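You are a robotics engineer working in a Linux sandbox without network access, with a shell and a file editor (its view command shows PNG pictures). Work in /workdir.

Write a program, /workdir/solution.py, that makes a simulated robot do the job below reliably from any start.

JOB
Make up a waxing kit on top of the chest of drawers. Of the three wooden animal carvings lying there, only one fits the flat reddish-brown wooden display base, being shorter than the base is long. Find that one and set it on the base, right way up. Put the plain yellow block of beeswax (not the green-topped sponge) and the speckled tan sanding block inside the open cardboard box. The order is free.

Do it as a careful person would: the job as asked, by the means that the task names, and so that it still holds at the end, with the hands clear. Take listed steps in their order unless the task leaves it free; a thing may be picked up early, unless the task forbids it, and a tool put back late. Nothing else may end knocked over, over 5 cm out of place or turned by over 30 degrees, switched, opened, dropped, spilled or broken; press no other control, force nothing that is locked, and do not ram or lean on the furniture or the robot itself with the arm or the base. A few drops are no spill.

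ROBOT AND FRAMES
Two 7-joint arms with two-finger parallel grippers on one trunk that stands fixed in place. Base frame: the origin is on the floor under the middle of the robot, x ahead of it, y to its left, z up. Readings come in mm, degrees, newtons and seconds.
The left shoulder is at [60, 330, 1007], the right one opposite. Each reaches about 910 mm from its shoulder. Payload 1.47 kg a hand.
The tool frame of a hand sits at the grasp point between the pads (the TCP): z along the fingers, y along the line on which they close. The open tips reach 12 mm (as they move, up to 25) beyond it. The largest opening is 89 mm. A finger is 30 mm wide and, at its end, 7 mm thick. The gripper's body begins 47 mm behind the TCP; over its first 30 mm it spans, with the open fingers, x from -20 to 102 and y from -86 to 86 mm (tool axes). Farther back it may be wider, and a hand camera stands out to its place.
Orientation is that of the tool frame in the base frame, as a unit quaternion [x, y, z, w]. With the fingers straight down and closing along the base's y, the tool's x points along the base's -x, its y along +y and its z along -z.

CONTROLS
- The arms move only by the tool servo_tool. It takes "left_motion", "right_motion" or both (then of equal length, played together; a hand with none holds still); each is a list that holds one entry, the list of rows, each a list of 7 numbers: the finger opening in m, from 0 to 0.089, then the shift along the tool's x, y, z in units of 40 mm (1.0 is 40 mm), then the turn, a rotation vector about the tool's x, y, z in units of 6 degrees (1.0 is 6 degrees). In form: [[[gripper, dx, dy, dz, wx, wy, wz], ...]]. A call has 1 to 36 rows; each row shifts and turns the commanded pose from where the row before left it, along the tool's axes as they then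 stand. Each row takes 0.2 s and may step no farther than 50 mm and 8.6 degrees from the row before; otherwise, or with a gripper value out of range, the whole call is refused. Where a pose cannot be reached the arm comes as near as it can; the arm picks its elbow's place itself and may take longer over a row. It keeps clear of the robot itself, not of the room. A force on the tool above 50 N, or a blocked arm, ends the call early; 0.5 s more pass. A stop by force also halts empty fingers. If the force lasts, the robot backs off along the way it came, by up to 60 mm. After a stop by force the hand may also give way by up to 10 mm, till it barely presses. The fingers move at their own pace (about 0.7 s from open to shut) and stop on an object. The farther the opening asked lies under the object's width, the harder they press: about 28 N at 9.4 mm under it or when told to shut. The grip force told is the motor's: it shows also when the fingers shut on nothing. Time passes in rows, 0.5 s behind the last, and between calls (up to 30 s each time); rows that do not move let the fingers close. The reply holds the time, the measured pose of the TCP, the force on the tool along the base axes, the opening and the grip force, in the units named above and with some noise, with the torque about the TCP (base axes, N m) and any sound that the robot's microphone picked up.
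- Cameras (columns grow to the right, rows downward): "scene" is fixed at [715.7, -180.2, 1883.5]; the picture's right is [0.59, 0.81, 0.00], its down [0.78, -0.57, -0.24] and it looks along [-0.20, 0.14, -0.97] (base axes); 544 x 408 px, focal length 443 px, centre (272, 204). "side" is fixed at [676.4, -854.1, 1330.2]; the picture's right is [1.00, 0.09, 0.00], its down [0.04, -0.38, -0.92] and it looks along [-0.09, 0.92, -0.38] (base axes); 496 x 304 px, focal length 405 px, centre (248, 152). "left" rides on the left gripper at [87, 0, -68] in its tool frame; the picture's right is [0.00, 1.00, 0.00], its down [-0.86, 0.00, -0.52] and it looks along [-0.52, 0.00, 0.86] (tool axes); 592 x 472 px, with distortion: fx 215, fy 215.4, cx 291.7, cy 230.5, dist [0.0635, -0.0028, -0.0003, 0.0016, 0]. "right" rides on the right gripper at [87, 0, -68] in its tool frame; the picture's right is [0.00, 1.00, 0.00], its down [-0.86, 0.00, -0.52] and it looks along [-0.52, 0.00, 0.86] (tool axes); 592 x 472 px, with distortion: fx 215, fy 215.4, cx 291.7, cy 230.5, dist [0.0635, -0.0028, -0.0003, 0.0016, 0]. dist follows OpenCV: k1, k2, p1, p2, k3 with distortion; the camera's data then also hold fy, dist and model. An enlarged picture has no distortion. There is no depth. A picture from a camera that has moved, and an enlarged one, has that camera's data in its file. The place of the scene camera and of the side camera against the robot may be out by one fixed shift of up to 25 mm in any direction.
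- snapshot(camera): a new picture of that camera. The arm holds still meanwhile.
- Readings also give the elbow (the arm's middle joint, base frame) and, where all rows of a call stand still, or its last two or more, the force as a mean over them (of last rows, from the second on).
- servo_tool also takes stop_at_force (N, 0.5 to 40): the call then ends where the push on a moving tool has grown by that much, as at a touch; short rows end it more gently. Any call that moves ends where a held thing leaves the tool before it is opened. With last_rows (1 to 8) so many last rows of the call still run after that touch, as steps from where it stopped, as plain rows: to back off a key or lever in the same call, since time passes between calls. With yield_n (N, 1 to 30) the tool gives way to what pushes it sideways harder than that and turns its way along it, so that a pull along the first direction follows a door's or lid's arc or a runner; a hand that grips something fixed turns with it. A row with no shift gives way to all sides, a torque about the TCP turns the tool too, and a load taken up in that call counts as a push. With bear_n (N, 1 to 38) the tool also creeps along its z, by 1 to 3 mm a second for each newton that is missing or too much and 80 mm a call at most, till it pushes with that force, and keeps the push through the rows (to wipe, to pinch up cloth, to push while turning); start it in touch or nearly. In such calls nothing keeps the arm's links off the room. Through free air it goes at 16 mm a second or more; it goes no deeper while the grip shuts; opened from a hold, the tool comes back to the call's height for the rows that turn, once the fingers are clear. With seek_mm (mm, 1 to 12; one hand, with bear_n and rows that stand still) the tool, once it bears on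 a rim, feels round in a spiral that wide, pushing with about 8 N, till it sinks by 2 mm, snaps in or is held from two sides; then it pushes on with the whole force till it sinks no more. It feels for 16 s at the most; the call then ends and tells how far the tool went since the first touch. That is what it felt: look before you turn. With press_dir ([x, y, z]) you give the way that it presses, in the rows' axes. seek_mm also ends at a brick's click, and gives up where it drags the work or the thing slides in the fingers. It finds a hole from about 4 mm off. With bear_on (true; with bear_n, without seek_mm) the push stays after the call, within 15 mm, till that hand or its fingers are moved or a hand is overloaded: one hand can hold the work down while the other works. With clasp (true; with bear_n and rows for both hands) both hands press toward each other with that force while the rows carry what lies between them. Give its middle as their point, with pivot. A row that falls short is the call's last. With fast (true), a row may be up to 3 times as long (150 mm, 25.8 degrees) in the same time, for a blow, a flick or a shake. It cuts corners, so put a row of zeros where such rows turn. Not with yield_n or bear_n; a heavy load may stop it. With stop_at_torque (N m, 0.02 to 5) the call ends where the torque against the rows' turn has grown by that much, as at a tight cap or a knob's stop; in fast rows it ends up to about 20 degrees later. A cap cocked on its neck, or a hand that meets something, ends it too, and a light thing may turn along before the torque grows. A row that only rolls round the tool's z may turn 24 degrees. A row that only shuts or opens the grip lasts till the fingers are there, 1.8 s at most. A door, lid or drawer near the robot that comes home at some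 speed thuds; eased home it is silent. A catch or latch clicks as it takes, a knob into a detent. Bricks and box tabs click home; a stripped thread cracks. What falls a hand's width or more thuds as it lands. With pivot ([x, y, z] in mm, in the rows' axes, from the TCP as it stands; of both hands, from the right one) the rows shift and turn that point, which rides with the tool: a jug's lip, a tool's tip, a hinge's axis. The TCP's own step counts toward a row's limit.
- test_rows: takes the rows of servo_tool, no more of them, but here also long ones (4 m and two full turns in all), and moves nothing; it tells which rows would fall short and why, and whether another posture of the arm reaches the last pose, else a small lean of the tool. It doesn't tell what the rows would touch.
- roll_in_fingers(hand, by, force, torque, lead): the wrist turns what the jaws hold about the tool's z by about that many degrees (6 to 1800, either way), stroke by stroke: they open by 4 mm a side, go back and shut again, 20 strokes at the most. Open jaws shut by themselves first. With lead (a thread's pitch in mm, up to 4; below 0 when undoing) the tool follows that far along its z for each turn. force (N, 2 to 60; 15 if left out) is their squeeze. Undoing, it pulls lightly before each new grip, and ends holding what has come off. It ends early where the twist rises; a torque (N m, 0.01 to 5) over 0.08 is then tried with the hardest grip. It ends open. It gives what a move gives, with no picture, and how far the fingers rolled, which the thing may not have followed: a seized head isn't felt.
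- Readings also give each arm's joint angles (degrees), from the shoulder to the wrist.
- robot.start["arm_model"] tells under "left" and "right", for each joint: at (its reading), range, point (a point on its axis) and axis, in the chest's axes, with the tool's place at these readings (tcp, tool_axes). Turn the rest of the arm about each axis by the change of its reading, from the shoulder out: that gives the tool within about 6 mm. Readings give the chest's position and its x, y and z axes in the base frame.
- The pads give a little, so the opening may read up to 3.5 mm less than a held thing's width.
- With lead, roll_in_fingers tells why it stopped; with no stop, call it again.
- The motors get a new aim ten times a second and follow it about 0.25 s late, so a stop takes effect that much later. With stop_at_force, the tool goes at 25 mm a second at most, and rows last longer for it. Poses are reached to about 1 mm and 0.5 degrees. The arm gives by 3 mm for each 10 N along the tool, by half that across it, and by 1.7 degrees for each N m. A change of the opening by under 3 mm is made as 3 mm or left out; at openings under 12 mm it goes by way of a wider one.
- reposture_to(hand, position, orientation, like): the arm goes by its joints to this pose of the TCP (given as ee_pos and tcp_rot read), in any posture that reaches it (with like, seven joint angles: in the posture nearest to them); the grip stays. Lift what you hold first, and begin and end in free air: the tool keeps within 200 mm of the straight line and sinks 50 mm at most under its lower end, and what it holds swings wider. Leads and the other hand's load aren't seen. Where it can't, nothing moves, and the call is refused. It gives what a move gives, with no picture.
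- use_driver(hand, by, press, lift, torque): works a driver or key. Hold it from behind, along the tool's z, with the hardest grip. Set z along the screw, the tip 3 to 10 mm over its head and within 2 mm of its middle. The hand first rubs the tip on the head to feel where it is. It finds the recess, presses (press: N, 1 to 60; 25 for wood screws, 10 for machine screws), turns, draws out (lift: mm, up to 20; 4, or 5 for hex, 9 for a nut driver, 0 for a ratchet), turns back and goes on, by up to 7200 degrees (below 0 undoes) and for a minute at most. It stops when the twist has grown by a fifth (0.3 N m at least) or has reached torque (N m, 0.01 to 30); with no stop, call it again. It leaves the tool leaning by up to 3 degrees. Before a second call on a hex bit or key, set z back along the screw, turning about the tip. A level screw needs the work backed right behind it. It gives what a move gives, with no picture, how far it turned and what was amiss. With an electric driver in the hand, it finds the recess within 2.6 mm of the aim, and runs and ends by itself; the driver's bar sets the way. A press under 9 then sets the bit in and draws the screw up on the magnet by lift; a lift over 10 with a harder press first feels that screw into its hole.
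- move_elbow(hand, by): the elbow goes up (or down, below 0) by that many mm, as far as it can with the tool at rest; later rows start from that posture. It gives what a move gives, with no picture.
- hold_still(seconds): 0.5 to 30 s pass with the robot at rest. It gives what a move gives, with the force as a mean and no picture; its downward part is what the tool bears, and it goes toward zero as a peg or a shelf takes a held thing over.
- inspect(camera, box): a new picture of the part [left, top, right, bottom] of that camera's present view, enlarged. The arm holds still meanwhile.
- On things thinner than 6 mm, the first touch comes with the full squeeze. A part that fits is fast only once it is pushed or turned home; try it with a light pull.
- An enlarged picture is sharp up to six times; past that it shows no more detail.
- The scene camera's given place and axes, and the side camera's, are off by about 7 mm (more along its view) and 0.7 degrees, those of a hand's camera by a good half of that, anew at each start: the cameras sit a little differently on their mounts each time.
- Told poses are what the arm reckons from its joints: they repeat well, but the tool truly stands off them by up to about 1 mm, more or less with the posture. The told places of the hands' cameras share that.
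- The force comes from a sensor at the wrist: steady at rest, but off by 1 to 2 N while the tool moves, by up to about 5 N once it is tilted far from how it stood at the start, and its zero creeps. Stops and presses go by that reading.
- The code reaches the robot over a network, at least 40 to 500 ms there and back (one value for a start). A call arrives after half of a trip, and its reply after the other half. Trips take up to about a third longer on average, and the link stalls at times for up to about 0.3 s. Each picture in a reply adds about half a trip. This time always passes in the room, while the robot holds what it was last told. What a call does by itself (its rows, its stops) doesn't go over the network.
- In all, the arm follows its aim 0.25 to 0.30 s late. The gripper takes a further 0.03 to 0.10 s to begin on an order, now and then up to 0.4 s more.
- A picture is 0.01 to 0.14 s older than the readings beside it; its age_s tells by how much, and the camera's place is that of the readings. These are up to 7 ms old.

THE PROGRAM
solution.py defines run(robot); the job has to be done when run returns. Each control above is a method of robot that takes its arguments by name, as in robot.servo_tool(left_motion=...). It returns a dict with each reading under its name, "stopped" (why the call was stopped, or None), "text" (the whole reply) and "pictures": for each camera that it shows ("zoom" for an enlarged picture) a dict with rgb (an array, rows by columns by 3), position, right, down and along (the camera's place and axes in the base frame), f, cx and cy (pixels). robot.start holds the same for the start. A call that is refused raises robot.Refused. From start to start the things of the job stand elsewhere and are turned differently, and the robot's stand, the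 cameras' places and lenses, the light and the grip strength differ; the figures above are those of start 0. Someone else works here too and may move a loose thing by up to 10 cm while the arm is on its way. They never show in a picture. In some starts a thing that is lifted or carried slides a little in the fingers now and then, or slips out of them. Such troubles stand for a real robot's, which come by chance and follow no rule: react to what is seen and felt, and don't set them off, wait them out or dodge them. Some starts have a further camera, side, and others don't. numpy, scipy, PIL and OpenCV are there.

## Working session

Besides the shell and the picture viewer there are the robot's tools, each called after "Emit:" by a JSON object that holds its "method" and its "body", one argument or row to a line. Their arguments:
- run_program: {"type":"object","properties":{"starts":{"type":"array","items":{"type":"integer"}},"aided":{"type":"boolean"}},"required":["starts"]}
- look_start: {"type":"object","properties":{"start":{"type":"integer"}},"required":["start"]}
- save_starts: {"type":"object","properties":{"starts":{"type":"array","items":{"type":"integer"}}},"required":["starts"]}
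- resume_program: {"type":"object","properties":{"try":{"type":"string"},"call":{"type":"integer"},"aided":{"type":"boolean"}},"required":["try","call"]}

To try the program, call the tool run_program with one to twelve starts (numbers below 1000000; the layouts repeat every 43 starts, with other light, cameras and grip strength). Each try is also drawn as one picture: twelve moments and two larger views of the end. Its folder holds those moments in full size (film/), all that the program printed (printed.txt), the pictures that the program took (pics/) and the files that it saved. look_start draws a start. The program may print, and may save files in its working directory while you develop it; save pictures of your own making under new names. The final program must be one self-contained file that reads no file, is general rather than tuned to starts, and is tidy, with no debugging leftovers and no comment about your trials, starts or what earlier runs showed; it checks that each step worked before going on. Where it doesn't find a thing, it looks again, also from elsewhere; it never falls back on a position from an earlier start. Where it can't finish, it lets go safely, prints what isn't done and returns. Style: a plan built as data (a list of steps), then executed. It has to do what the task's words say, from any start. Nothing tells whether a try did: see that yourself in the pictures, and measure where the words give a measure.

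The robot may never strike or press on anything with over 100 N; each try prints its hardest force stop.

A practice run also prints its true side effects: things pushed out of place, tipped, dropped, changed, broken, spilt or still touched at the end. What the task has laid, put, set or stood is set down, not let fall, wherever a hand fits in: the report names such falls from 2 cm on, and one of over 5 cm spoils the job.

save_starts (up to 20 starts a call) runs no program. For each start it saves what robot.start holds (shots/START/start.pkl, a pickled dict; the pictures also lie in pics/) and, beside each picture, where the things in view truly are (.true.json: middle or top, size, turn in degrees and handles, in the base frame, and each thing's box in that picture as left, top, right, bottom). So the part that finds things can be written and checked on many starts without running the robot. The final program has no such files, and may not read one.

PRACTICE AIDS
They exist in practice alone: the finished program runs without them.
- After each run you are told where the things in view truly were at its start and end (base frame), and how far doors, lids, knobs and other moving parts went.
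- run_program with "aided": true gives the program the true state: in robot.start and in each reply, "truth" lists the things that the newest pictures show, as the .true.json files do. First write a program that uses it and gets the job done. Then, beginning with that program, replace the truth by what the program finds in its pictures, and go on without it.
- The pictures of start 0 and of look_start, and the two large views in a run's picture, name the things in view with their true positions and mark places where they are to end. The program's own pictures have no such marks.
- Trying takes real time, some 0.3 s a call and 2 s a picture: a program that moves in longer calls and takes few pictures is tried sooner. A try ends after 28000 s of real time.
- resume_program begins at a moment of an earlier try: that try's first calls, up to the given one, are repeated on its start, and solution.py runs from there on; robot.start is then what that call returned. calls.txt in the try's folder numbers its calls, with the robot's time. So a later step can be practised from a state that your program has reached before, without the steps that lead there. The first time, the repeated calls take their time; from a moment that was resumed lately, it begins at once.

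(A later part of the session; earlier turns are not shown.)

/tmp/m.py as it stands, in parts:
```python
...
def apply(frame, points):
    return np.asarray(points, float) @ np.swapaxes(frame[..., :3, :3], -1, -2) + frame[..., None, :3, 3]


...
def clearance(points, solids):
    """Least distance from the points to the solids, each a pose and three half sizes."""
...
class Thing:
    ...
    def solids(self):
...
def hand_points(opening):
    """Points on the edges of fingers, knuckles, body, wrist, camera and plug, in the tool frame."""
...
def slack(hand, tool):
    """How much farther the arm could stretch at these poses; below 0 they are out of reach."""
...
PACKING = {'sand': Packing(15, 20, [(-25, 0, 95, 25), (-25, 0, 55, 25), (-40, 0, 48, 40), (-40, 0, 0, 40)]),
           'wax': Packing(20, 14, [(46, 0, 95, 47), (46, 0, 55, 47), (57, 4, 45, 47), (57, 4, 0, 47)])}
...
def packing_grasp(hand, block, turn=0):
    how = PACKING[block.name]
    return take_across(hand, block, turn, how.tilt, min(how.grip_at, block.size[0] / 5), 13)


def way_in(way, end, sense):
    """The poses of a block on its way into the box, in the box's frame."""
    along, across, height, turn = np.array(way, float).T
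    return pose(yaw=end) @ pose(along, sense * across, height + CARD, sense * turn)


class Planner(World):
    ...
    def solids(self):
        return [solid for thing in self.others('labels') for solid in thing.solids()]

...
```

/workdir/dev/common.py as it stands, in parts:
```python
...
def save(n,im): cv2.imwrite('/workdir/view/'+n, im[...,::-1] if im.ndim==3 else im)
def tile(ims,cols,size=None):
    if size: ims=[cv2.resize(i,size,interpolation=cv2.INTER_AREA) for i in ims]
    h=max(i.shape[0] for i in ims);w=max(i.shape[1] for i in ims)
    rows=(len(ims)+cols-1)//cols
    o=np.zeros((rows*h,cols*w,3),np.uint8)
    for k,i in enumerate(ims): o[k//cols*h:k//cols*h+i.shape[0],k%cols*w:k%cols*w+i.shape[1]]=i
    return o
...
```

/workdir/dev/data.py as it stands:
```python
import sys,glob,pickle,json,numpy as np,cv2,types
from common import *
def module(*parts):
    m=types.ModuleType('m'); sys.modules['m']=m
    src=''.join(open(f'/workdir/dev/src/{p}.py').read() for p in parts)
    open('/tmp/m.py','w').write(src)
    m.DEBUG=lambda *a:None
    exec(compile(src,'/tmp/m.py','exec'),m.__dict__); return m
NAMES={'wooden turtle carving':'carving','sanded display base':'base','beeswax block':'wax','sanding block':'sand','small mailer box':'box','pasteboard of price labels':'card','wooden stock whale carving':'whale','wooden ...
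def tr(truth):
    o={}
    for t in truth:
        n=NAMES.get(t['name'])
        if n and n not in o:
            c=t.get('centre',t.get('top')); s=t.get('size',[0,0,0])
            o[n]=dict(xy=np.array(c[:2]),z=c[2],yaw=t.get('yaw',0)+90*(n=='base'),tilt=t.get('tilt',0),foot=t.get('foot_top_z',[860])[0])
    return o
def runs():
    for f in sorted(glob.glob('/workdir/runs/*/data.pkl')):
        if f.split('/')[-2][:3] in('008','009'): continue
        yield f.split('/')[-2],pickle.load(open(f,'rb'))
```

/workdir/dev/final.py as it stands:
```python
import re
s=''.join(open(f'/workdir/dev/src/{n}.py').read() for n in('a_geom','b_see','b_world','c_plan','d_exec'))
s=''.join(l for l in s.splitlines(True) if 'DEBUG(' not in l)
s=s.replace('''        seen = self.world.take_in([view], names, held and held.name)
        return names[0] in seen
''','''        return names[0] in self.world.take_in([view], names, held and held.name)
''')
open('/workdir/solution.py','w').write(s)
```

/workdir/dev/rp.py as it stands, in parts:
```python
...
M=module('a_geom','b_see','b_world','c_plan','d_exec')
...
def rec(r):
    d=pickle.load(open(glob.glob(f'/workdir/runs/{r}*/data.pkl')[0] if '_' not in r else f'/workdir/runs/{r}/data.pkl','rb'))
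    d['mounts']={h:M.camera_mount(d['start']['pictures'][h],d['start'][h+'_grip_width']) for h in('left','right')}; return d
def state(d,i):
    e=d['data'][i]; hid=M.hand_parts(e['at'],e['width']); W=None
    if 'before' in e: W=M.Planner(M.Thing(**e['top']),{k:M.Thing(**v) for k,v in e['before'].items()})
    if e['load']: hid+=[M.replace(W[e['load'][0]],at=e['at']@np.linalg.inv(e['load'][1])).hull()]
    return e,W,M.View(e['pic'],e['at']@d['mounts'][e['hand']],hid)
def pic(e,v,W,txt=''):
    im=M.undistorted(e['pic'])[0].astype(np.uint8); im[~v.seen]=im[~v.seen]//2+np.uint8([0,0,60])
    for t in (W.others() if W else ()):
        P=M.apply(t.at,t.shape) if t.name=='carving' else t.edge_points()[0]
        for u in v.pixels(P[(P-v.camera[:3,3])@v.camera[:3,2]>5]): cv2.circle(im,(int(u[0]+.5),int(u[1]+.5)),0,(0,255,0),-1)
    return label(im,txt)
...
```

View /workdir/view/g.png

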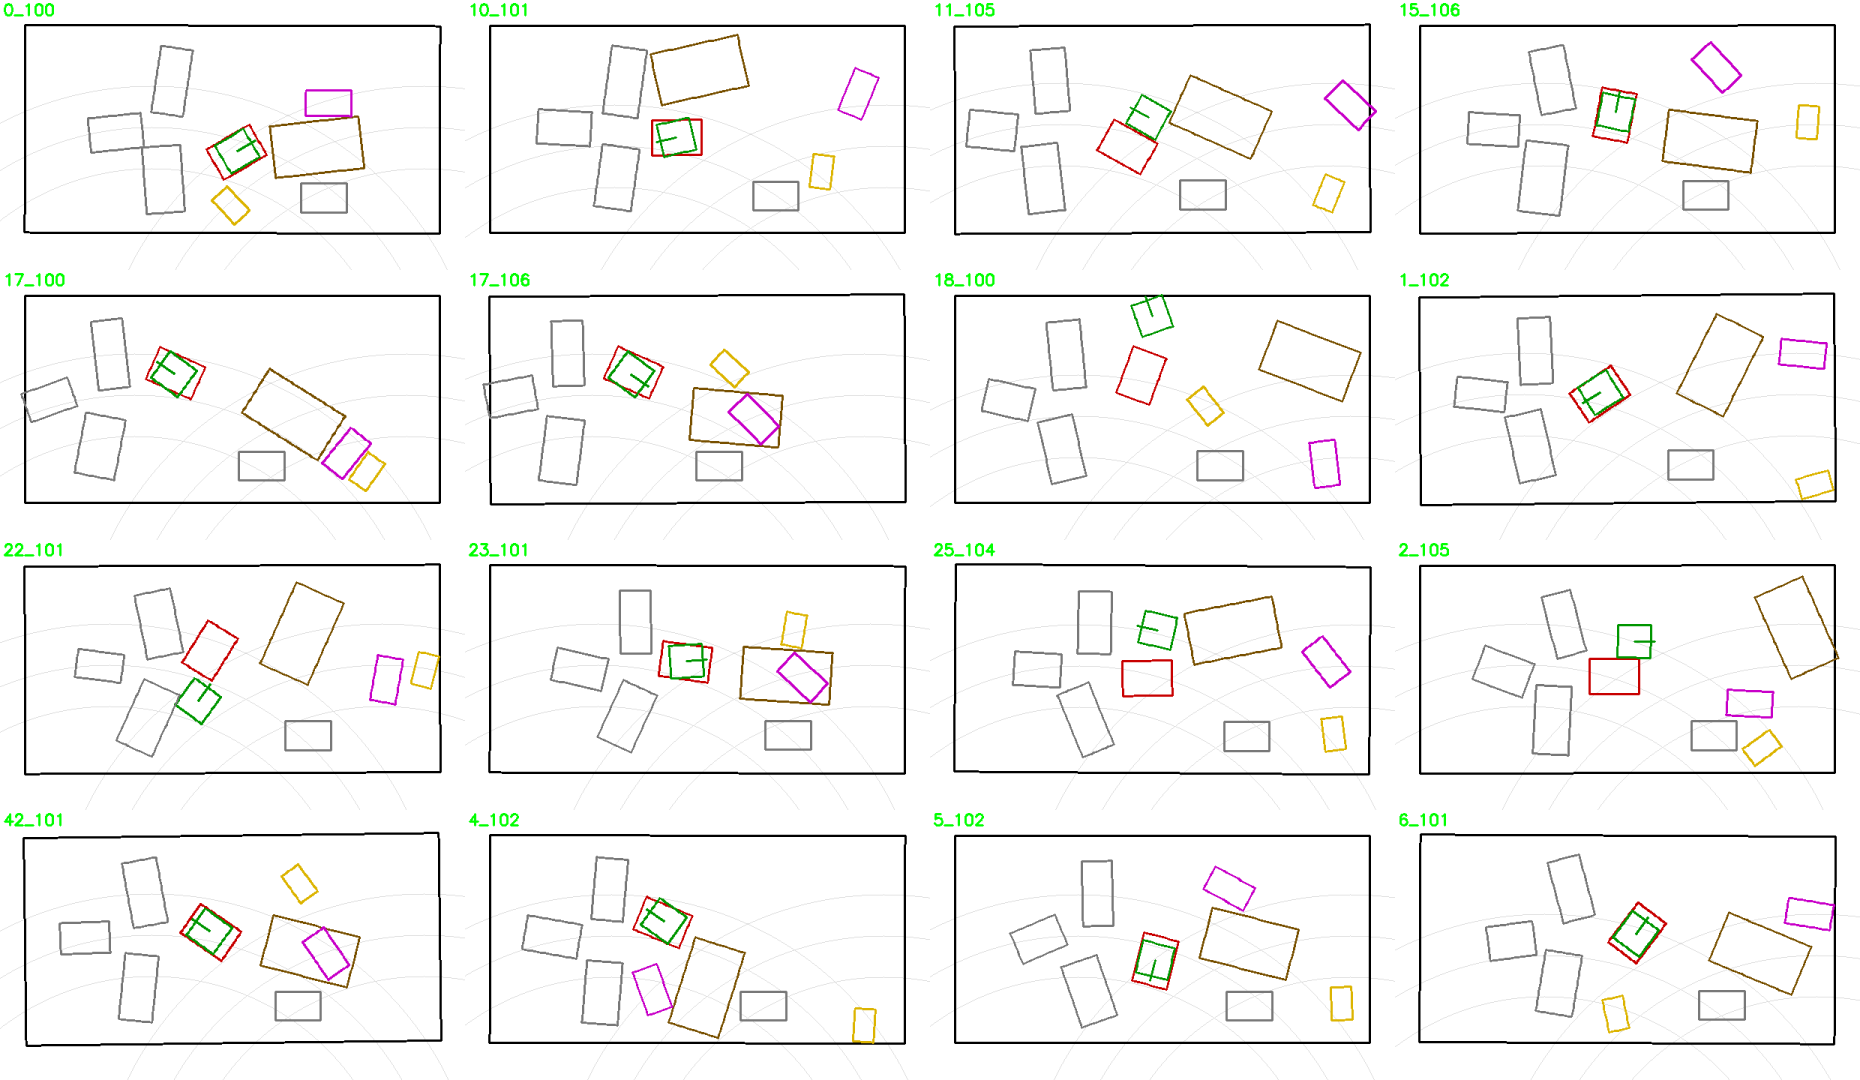

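```bash
cd /workdir/runs/035_start3; tail -1 /tmp/dry_slip.txt; grep -v -E "swing|survey|grip 88" debug.txt | sed -n 3,150p | cut -c1-150
```

```text
17/106 ok ~carving carving:l !carving carving:l box:r 173 ~sand sand:r ~wax wax:r !wax box:r 167 t12 sl13 cl-1sand 34s {'no hand can take the beeswax and reach into the box with it.'}
   24   view 2 ['carving 4.5 0.3', 'base 4.1 0.1', 'wax 0.9 -1.6', 'box 1.1 -0.5', 'sand 0.5 -0.3', 'box 1.1 -0.5'] 5.1s {'wax': (638, -86, 98), 'sand
   24 == stage
   32   view 3 ['wax 1.7 0.1'] 0.1s {'wax': (637, -85, 100)}
   32 observe ('wax', 'wax') {'labels', 'box', 'wax'}
   35   view 4 ['sand 2.0 -0.2'] 0.1s {'sand': (584, -301, 29)}
   35 observe ('sand', 'sand') {'labels', 'sand', 'wax'}
   40 move right [ 566. -311.  948.] [0.7 0.5] 79.9 None
   41   view 5 ['sand 1.0 0.3'] 0.1s {'sand': (586, -301, 29)}
   41 observe ('sand',) {'sand'}
   44 move right [ 581. -303.  890.] [1.  0.2] 79.9 None
   46 grip 0 61.9
   48 move right [ 568. -311.  948.] [0.5 0.1] 61.9 None
   52 move right [600. -94. 947.] [0.1 0.2] 61.9 None
   54 move right [599. -88. 925.] [0.7 0.3] 61.9 None
   56 move right [599. -85. 915.] [2.7 0.1] 61.9 None
   56 lowered [ 0.3  0.9 -0.2]
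   57 grip 74 74.1
   60 move right [ 601. -100.  969.] [1.5 0. ] 74.1 None
   60 == put the sanding block in the box
   62 move right [ 601.  -99. 1085.] [0.8 0. ] 74.1 None
   67   view 6 ['box 1.8 -0.4', 'box 1.8 -0.4'] 1.0s {'box': (871, -58, 171)}
   67 observe ('box', 'box') {'base', 'box'}
   71   view 7 ['wax 0.7 -0.2'] 0.2s {'wax': (638, -85, 100)}
   71 observe ('wax', 'wax') {'labels', 'box', 'wax'}
   74   view 8 ['sand 3.8 -0.2'] 0.2s {'sand': (590, -78, 100)}
   74 observe ('sand', 'sand') {'labels', 'box', 'sand'}
   74 loading [ 751. -190.] -135 12 [('wax', array([649., 138.]))]
   88 move left [651. -66. 948.] [1.6 0.4] 88.7 None
   90   view 9 ['wax 1.7 -0.1'] 0.2s {'wax': (639, -84, 100)}
   90 observe ('wax',) {'labels', 'wax'}
   94 move left [654. -78. 889.] [0.7 0.3] 88.7 None
   96 grip 0 42.5
   98 trouble the fingers closed to 42 mm on the beeswax
  100 move left [650. -63. 946.] [17.1  2.3] 88.7 None
  100 == put the sanding block in the box
  102 move left [ 652.  -62. 1085.] [1.5 0.2] 88.7 None
  110   view 10 ['box 1.7 -0.5', 'box 1.7 -0.5'] 1.0s {'box': (871, -58, 171)}
  110 observe ('box', 'box') {'base', 'box'}
  114   view 11 ['wax 2.3 0.4'] 0.1s {'wax': (647, -120, 98)}
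  114 observe ('wax', 'wax') {'labels', 'box', 'sand', 'wax'}
  117   view 12 ['sand 2.4 -0.1'] 0.1s {'sand': (575, -90, 97)}
  117 observe ('sand', 'sand') {'labels', 'sand', 'wax'}
  117 loading [ 751. -190.] -135 12 [('wax', array([ 584., -348.]))]
  122 move right [ 628. -122.  941.] [0.4 0.3] 88.7 None
  123   view 13 ['wax 1.0 0.3'] 0.1s {'wax': (710, -113, 98)}
  123 observe ('wax',) {'labels', 'wax'}
  123 trouble the beeswax is not where it was
  125 move right [ 612. -125.  998.] [0.6 0. ] 88.7 None
  125 == put the sanding block in the box
  127 move right [ 612. -125. 1085.] [0.2 0.1] 88.7 None
  130   view 14 ['box 1.4 -0.5', 'box 1.4 -0.5'] 1.0s {'box': (871, -58, 171)}
  130 observe ('box', 'box') {'base', 'box'}
  134   view 15 ['wax 1.7 -0.3'] 0.5s {'wax': (709, -113, 98)}
  134 observe ('wax', 'wax') {'box', 'sand', 'wax'}
  137   view 16 ['sand 2.4 -0.1'] 0.1s {'sand': (575, -91, 97)}
  137 observe ('sand', 'sand') {'labels', 'sand', 'wax'}
  137 loading [ 727. -310.] -162 27 []
  143 move right [ 763. -124. 1038.] [1.4 0.3] 31.6 None
  144   view 17 ['box 3.1 -0.9', 'box 3.1 -0.9'] 1.1s {'box': (869, -59, 170)}
  144 observe ('box',) {'box'}
  149 move right [ 802. -124.  994.] [0.5 0.5] 31.6 None
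  150 grip 0 3.1
  159 move right [ 816. -316.  994.] [0.4 0.2] 3.1 None
  166 move right [ 696. -396.  995.] [2.2 0.1] 3.1 None
  167 grip 27.1 26.9
  169 move right [ 659. -418. 1037.] [0.2 0.1] 26.9 None
  171 move right [ 659. -418. 1085.] [0.2 0.1] 26.9 None
  176   view 18 ['box 0.6 0.5', 'box 0.6 0.5'] 1.1s {'box': (730, -308, -162)}
  176 observe ('box', 'box') {'box', 'wax'}
  183 move right [576. -91. 955.] [1.5 0.5] 79.9 None
  184   view 19 ['sand 1.8 0.2'] 0.1s {'sand': (576, -90, 97)}
  184 observe ('sand',) {'labels', 'sand'}
  188 move right [573. -75. 897.] [0.5 0.3] 79.9 None
  190 grip 0 61.9
  192 move right [576. -90. 955.] [0.3 0.2] 61.9 None
  197 move right [ 720. -318. 1064.] [1.  0.3] 61.9 None
  198   view 20 ['box 0.6 0.2', 'box 0.6 0.2'] 0.6s {'box': (729, -307, -163)}
  198 observe ('box',) {'box'}
  200 move right [ 719. -317. 1041.] [1.2 0. ] 61.9 None
  206 move right [ 705. -325.  947.] [0.9 0.5] 61.9 None
  208 move right [ 705. -326.  910.] [0.9 0.2] 61.9 None
  211 move right [ 704. -325.  901.] [3.9 0.4] 61.9 stopped in row 9 (right hand): the force on the tool changed by as much as was asked; the commande
  211 lowered [-0.2  0.1  0.9]
  212 grip 69 68.7
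  216 move right [ 719. -317.  995.] [0.4 0.4] 68.7 None
  217 move right [ 720. -316. 1085.] [0.8 0.1] 68.7 None
  221   view 21 ['box 0.9 0.5', 'sand 3.0 0.5', 'box 0.9 0.5'] 1.1s {'sand': (689, -318, -22), 'box': (730, -308, -162)}
  221 observe ('sand', 'box') {'box', 'sand', 'wax'}
  221 == put the beeswax in the box
  225   view 22 ['box 0.7 0.5', 'box 0.7 0.5'] 1.1s {'box': (730, -308, -162)}
  225 observe ('box', 'box') {'box', 'sand', 'wax'}
  229   view 23 ['wax 1.7 -0.5'] 0.5s {'wax': (709, -113, 98)}
  229 observe ('wax', 'wax') {'wax'}
  236 move right [ 712. -126.  950.] [1.6 0.4] 68.0 None
  237   view 24 ['wax 1.2 0.5'] 0.1s {'wax': (710, -112, 98)}
  237 observe ('wax',) {'wax'}
  241 move right [ 710. -106.  893.] [0.3 0.2] 68.0 None
  242 grip 0 50.3
  244 move right [ 712. -127.  949.] [0.9 0.1] 50.3 None
  250 move right [ 778. -298. 1062.] [1.1 0.2] 50.3 None
  252   view 25 ['box 1.6 0.3', 'box 1.6 0.3'] 0.3s {'box': (730, -309, -163)}
  252 observe ('box',) {'box'}
  254 move right [ 779. -298. 1037.] [0.6 0.4] 50.3 None
  258 move right [ 789. -296.  940.] [1.4 0.3] 50.3 None
  261 move right [ 789. -296.  906.] [0.6 0.6] 50.3 None
  263 move right [ 790. -296.  903.] [9.6 0.5] 50.3 stopped in row 7 (right hand): the force on the tool changed by as much as was asked; the commande
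  265 move right [ 791. -297.  901.] [7. 1.] 50.0 None
  265 lowered [ 1.2 -0.5  4.8]
  267 grip 57 57.1
  270 move right [ 779. -298.  983.] [8.3 1.8] 57.1 None
  270 trouble the right arm fell short by 8 mm and 2 degrees
  271 move right [ 763. -289. 1040.] [0.2 0. ] 57.1 None
  271 == put the beeswax in the box
  273 move right [ 764. -289. 1085.] [0.4 0.1] 57.1 None
  277   view 26 ['box 1.1 0.2', 'box 1.1 0.2'] 1.0s {'box': (730, -307, -163)}
  277 observe ('box', 'box') {'box', 'sand', 'wax'}
  280   view 27 ['wax 3.1 1.9', 'box 0.6 -0.1', 'box 0.6 -0.1'] 1.1s {'wax': (784, -293, -28), 'box': (729, -306, -163)}
  280 observe ('wax', 'box') {'box', 'sand', 'wax'}
  280 == set the carving that fits on the display base
  288   view 28 ['base 2.3 0.5'] 0.2s {'base': (814, 267, 175)}
  288 observe ('base', 'base') {'base'}
  293   view 29 ['carving 4.3 1.3'] 0.1s {'carving': (598, 295, -1)}
  293 observe ('carving', 'carving') {'labels', 'base', 'carving'}
  296 move left [563. 295. 945.] [0.5 0.5] 62.9 None
  297   view 30 ['carving 4.4 0.6'] 0.0s {'carving': (598, 295, -1)}
  297 observe ('carving',) {'carving'}
  301 move left [588. 296. 890.] [0.4 0.1] 62.9 None
  302 grip 0 46.2
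  304 move left [562. 296. 945.] [0.8 0.4] 46.2 None
  308 move left [788. 270. 942.] [0.9 0.3] 46.2 None
  309   view 31 ['base 1.9 0.2'] 0.1s {'base': (813, 268, 175)}
  309 observe ('base',) {'base'}
  310 move left [788. 270. 942.] [0.4 0.2] 46.2 None
  312 move left [798. 268. 920.] [1.2 0.2] 46.2 None
  315 move left [804. 268. 910.] [2.7 0.3] 46.2 None
  315 lowered [ 1.6  0.1 -0.1]
  316 grip 58.756591796875 58.8
  318 move left [779. 271. 962.] [0.4 0. ] 58.8 None
  320 move left [ 779.  271. 1085.] [0.4 0. ] 58.8 None
  324   view 32 ['carving 7.5 4.4 BIG', 'base 2.4 0.3'] 1.0s {'carving': (818, 268, -1), 'base': (814, 267, 175)}
  324 observe ('carving', 'carving', 'base') {'base', 'carving'}
  324 == slide the box back to its place
  331   view 33 ['box 0.5 -0.0', 'box 0.5 -0.0'] 1.1s {'box': (729, -306, -163)}
  331 observe ('box', 'box') {'box', 'sand', 'wax'}
  335 move right [ 661. -415. 1036.] [0.8 0.4] 32.0 None
  336   view 34 ['box 2.0 -0.0', 'box 2.0 -0.0'] 0.9s {'box': (729, -305, -163)}
  336 observe ('box',) {'box', 'wax'}
  341 move right [ 699. -392.  995.] [1.  0.3] 32.0 None
```

View /workdir/runs/035_start3/film.png

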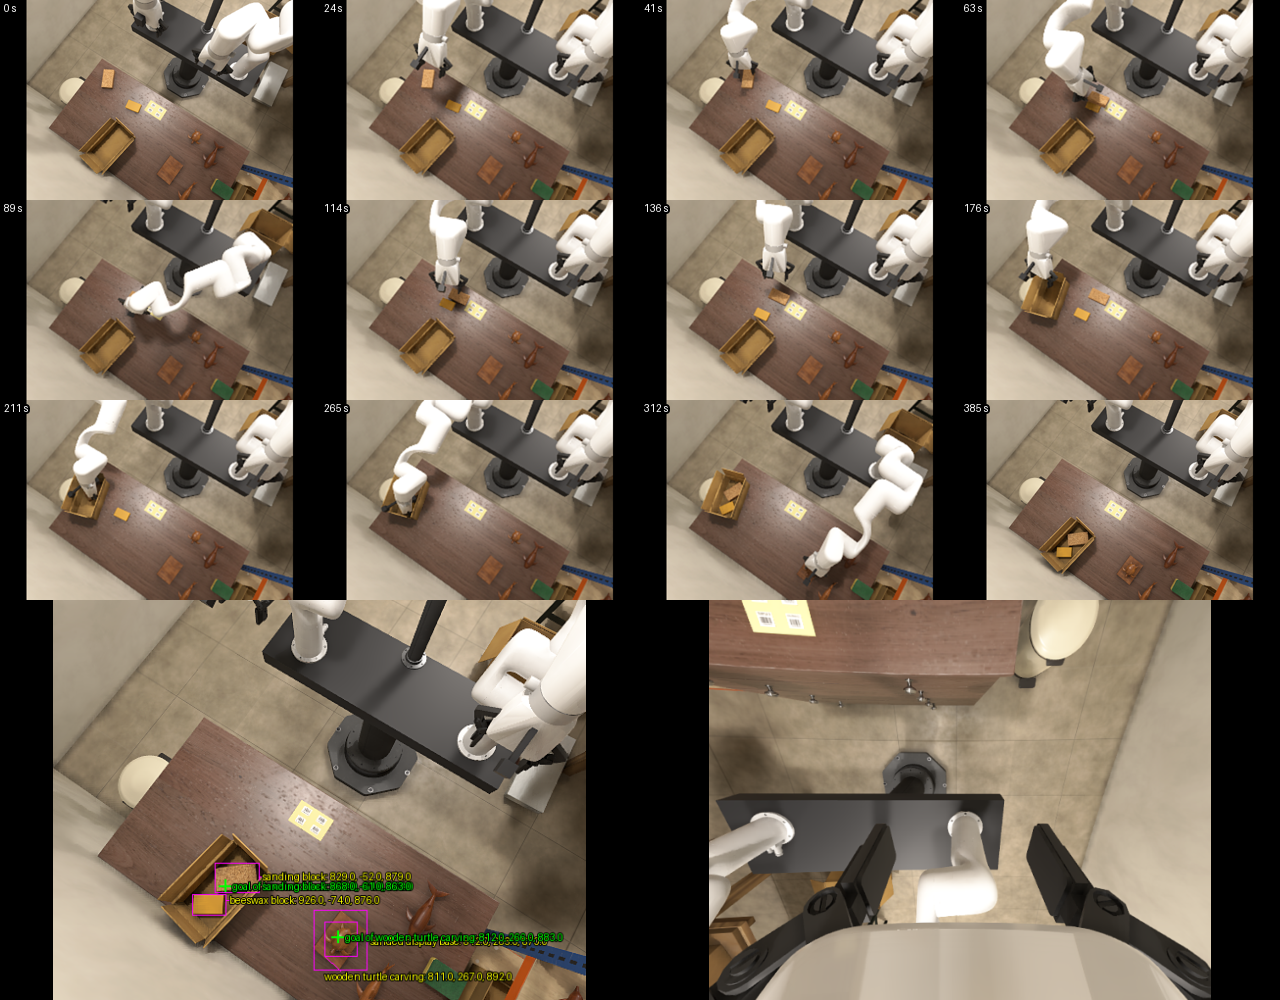

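```bash
cd /workdir/dev; cat > /tmp/t_e.py <<'E'
import sys; sys.path.insert(0,'/workdir/dev')
from rp import *
d=rec('035_start3'); ims=[]
for i,e in enumerate(d['data']):
    if 'before' in e and 'box' in e['before'] and i>16 and i<29: print(i,e['before']['box']['leans'].round(1))
e,W,v=state(d,25)
for sh in M.SIDES:
    way=W['box'].at@M.way_in(M.PACKING['wax'].way,*sh)@M.packing_grasp('right',W['wax']).tool
    print(sh,way[-1][:3,3].round(),M.slack('right',way).round(),[round(M.clearance(M.apply(t,M.hand_points(50)),W['box'].solids()),1) for t in way],[round(M.clearance(M.apply(way[-1],M.hand_points(50)),[s]),1) for s in W['box'].solids()])
for i in(22,25,26): e,W,v=state(d,i); ims.append(pic(e,v,W,str(i)))
save('g.png',tile(ims,3))
E
python /tmp/t_e.py; grep -h "fell short" /workdir/runs/0[23]*/printed.txt | sort | uniq -c
```

```text
17 [10.  11.4  5.8 14.9]
18 [10.4  8.4  7.  15.5]
19 [10.6 11.3 -0.1 15.4]
20 [10.6 11.3 -0.1 15.4]
21 [10.6 11.6  0.1 14.9]
22 [10.8 11.3 -0.1 15.4]
23 [10.9 11.3 -0.1 15.5]
24 [10.9 11.3 -0.1 15.5]
25 [10.9 11.3 -0.1 15.5]
26 [10.9  9.6  0.3 16.3]
27 [10.8 11.4 -0.7 15.2]
28 [11.9 12.1  0.8 15.2]
(0, 1) [ 674. -335.  896.] [17. 30. 43. 54.] [np.float64(26.7), np.float64(14.9), np.float64(5.4), np.float64(2.2)] [np.float64(4.1), np.float64(2.2), np.float64(13.6), np.float64(8.3), np.float64(96.4), np.float64(88.4), np.float64(6.1), np.float64(4.6)]
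(0, -1) [ 669. -318.  896.] [-18.  -4.   2.   2.] [np.float64(26.7), np.float64(11.1), np.float64(5.4), np.float64(1.3)] [np.float64(4.1), np.float64(2.2), np.float64(6.1), np.float64(1.3), np.float64(96.4), np.float64(88.4), np.float64(13.6), np.float64(12.0)]
(180, 1) [ 785. -281.  896.] [10. 21. 15. 25.] [np.float64(19.9), np.float64(11.1), np.float64(0.5), np.float64(-0.2)] [np.float64(96.4), np.float64(99.8), np.float64(6.1), np.float64(1.3), np.float64(4.1), np.float64(-0.2), np.float64(13.6), np.float64(12.0)]
(180, -1) [ 791. -298.  896.] [40. 52. 43. 52.] [np.float64(19.9), np.float64(11.5), np.float64(0.5), np.float64(-0.2)] [np.float64(96.4), np.float64(99.8), np.float64(13.6), np.float64(8.3), np.float64(4.1), np.float64(-0.2), np.float64(6.1), np.float64(4.6)]
      1 Trying to put the beeswax in the box: the right arm fell short by 8 mm and 2 degrees.
```

View /workdir/view/g.png

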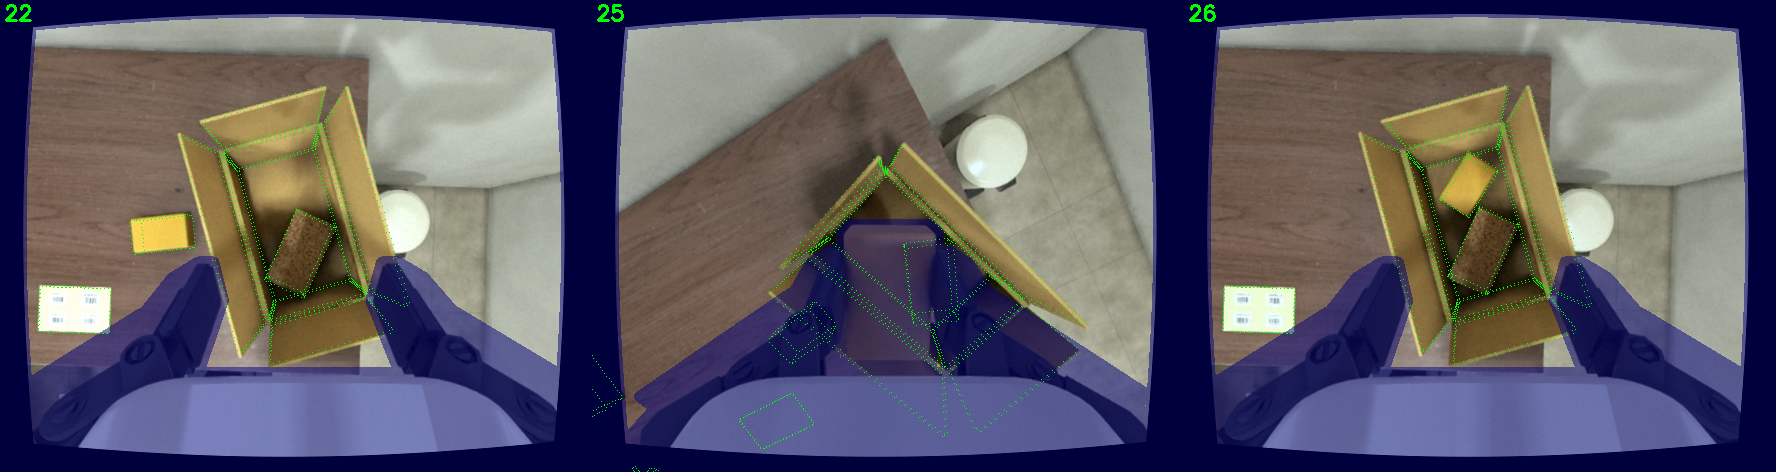

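```bash
cd /workdir/dev; tail -2 /tmp/dry_slip.txt | cut -c1-100; python final.py; python -m py_compile /workdir/solution.py; awk 'length>120' /workdir/solution.py | wc -l; grep -n -i -E "debug|trial|truth|pickle" /workdir/solution.py; cp /workdir/solution.py final_v4.py; diff final_v3.py final_v4.py | grep -c '^[<>]'; (nohup python t_all.py 013 > /tmp/t_all3.txt 2>&1 &)
```

```text
17/106 ok ~carving carving:l !carving carving:l box:r 173 ~sand sand:r ~wax wax:r !wax box:r 167 t12
31/106 FAIL ~carving carving:l !carving shift wax:r box:r 59 ~sand shift sand:r sand:r !sand sand:r 
0
56
```

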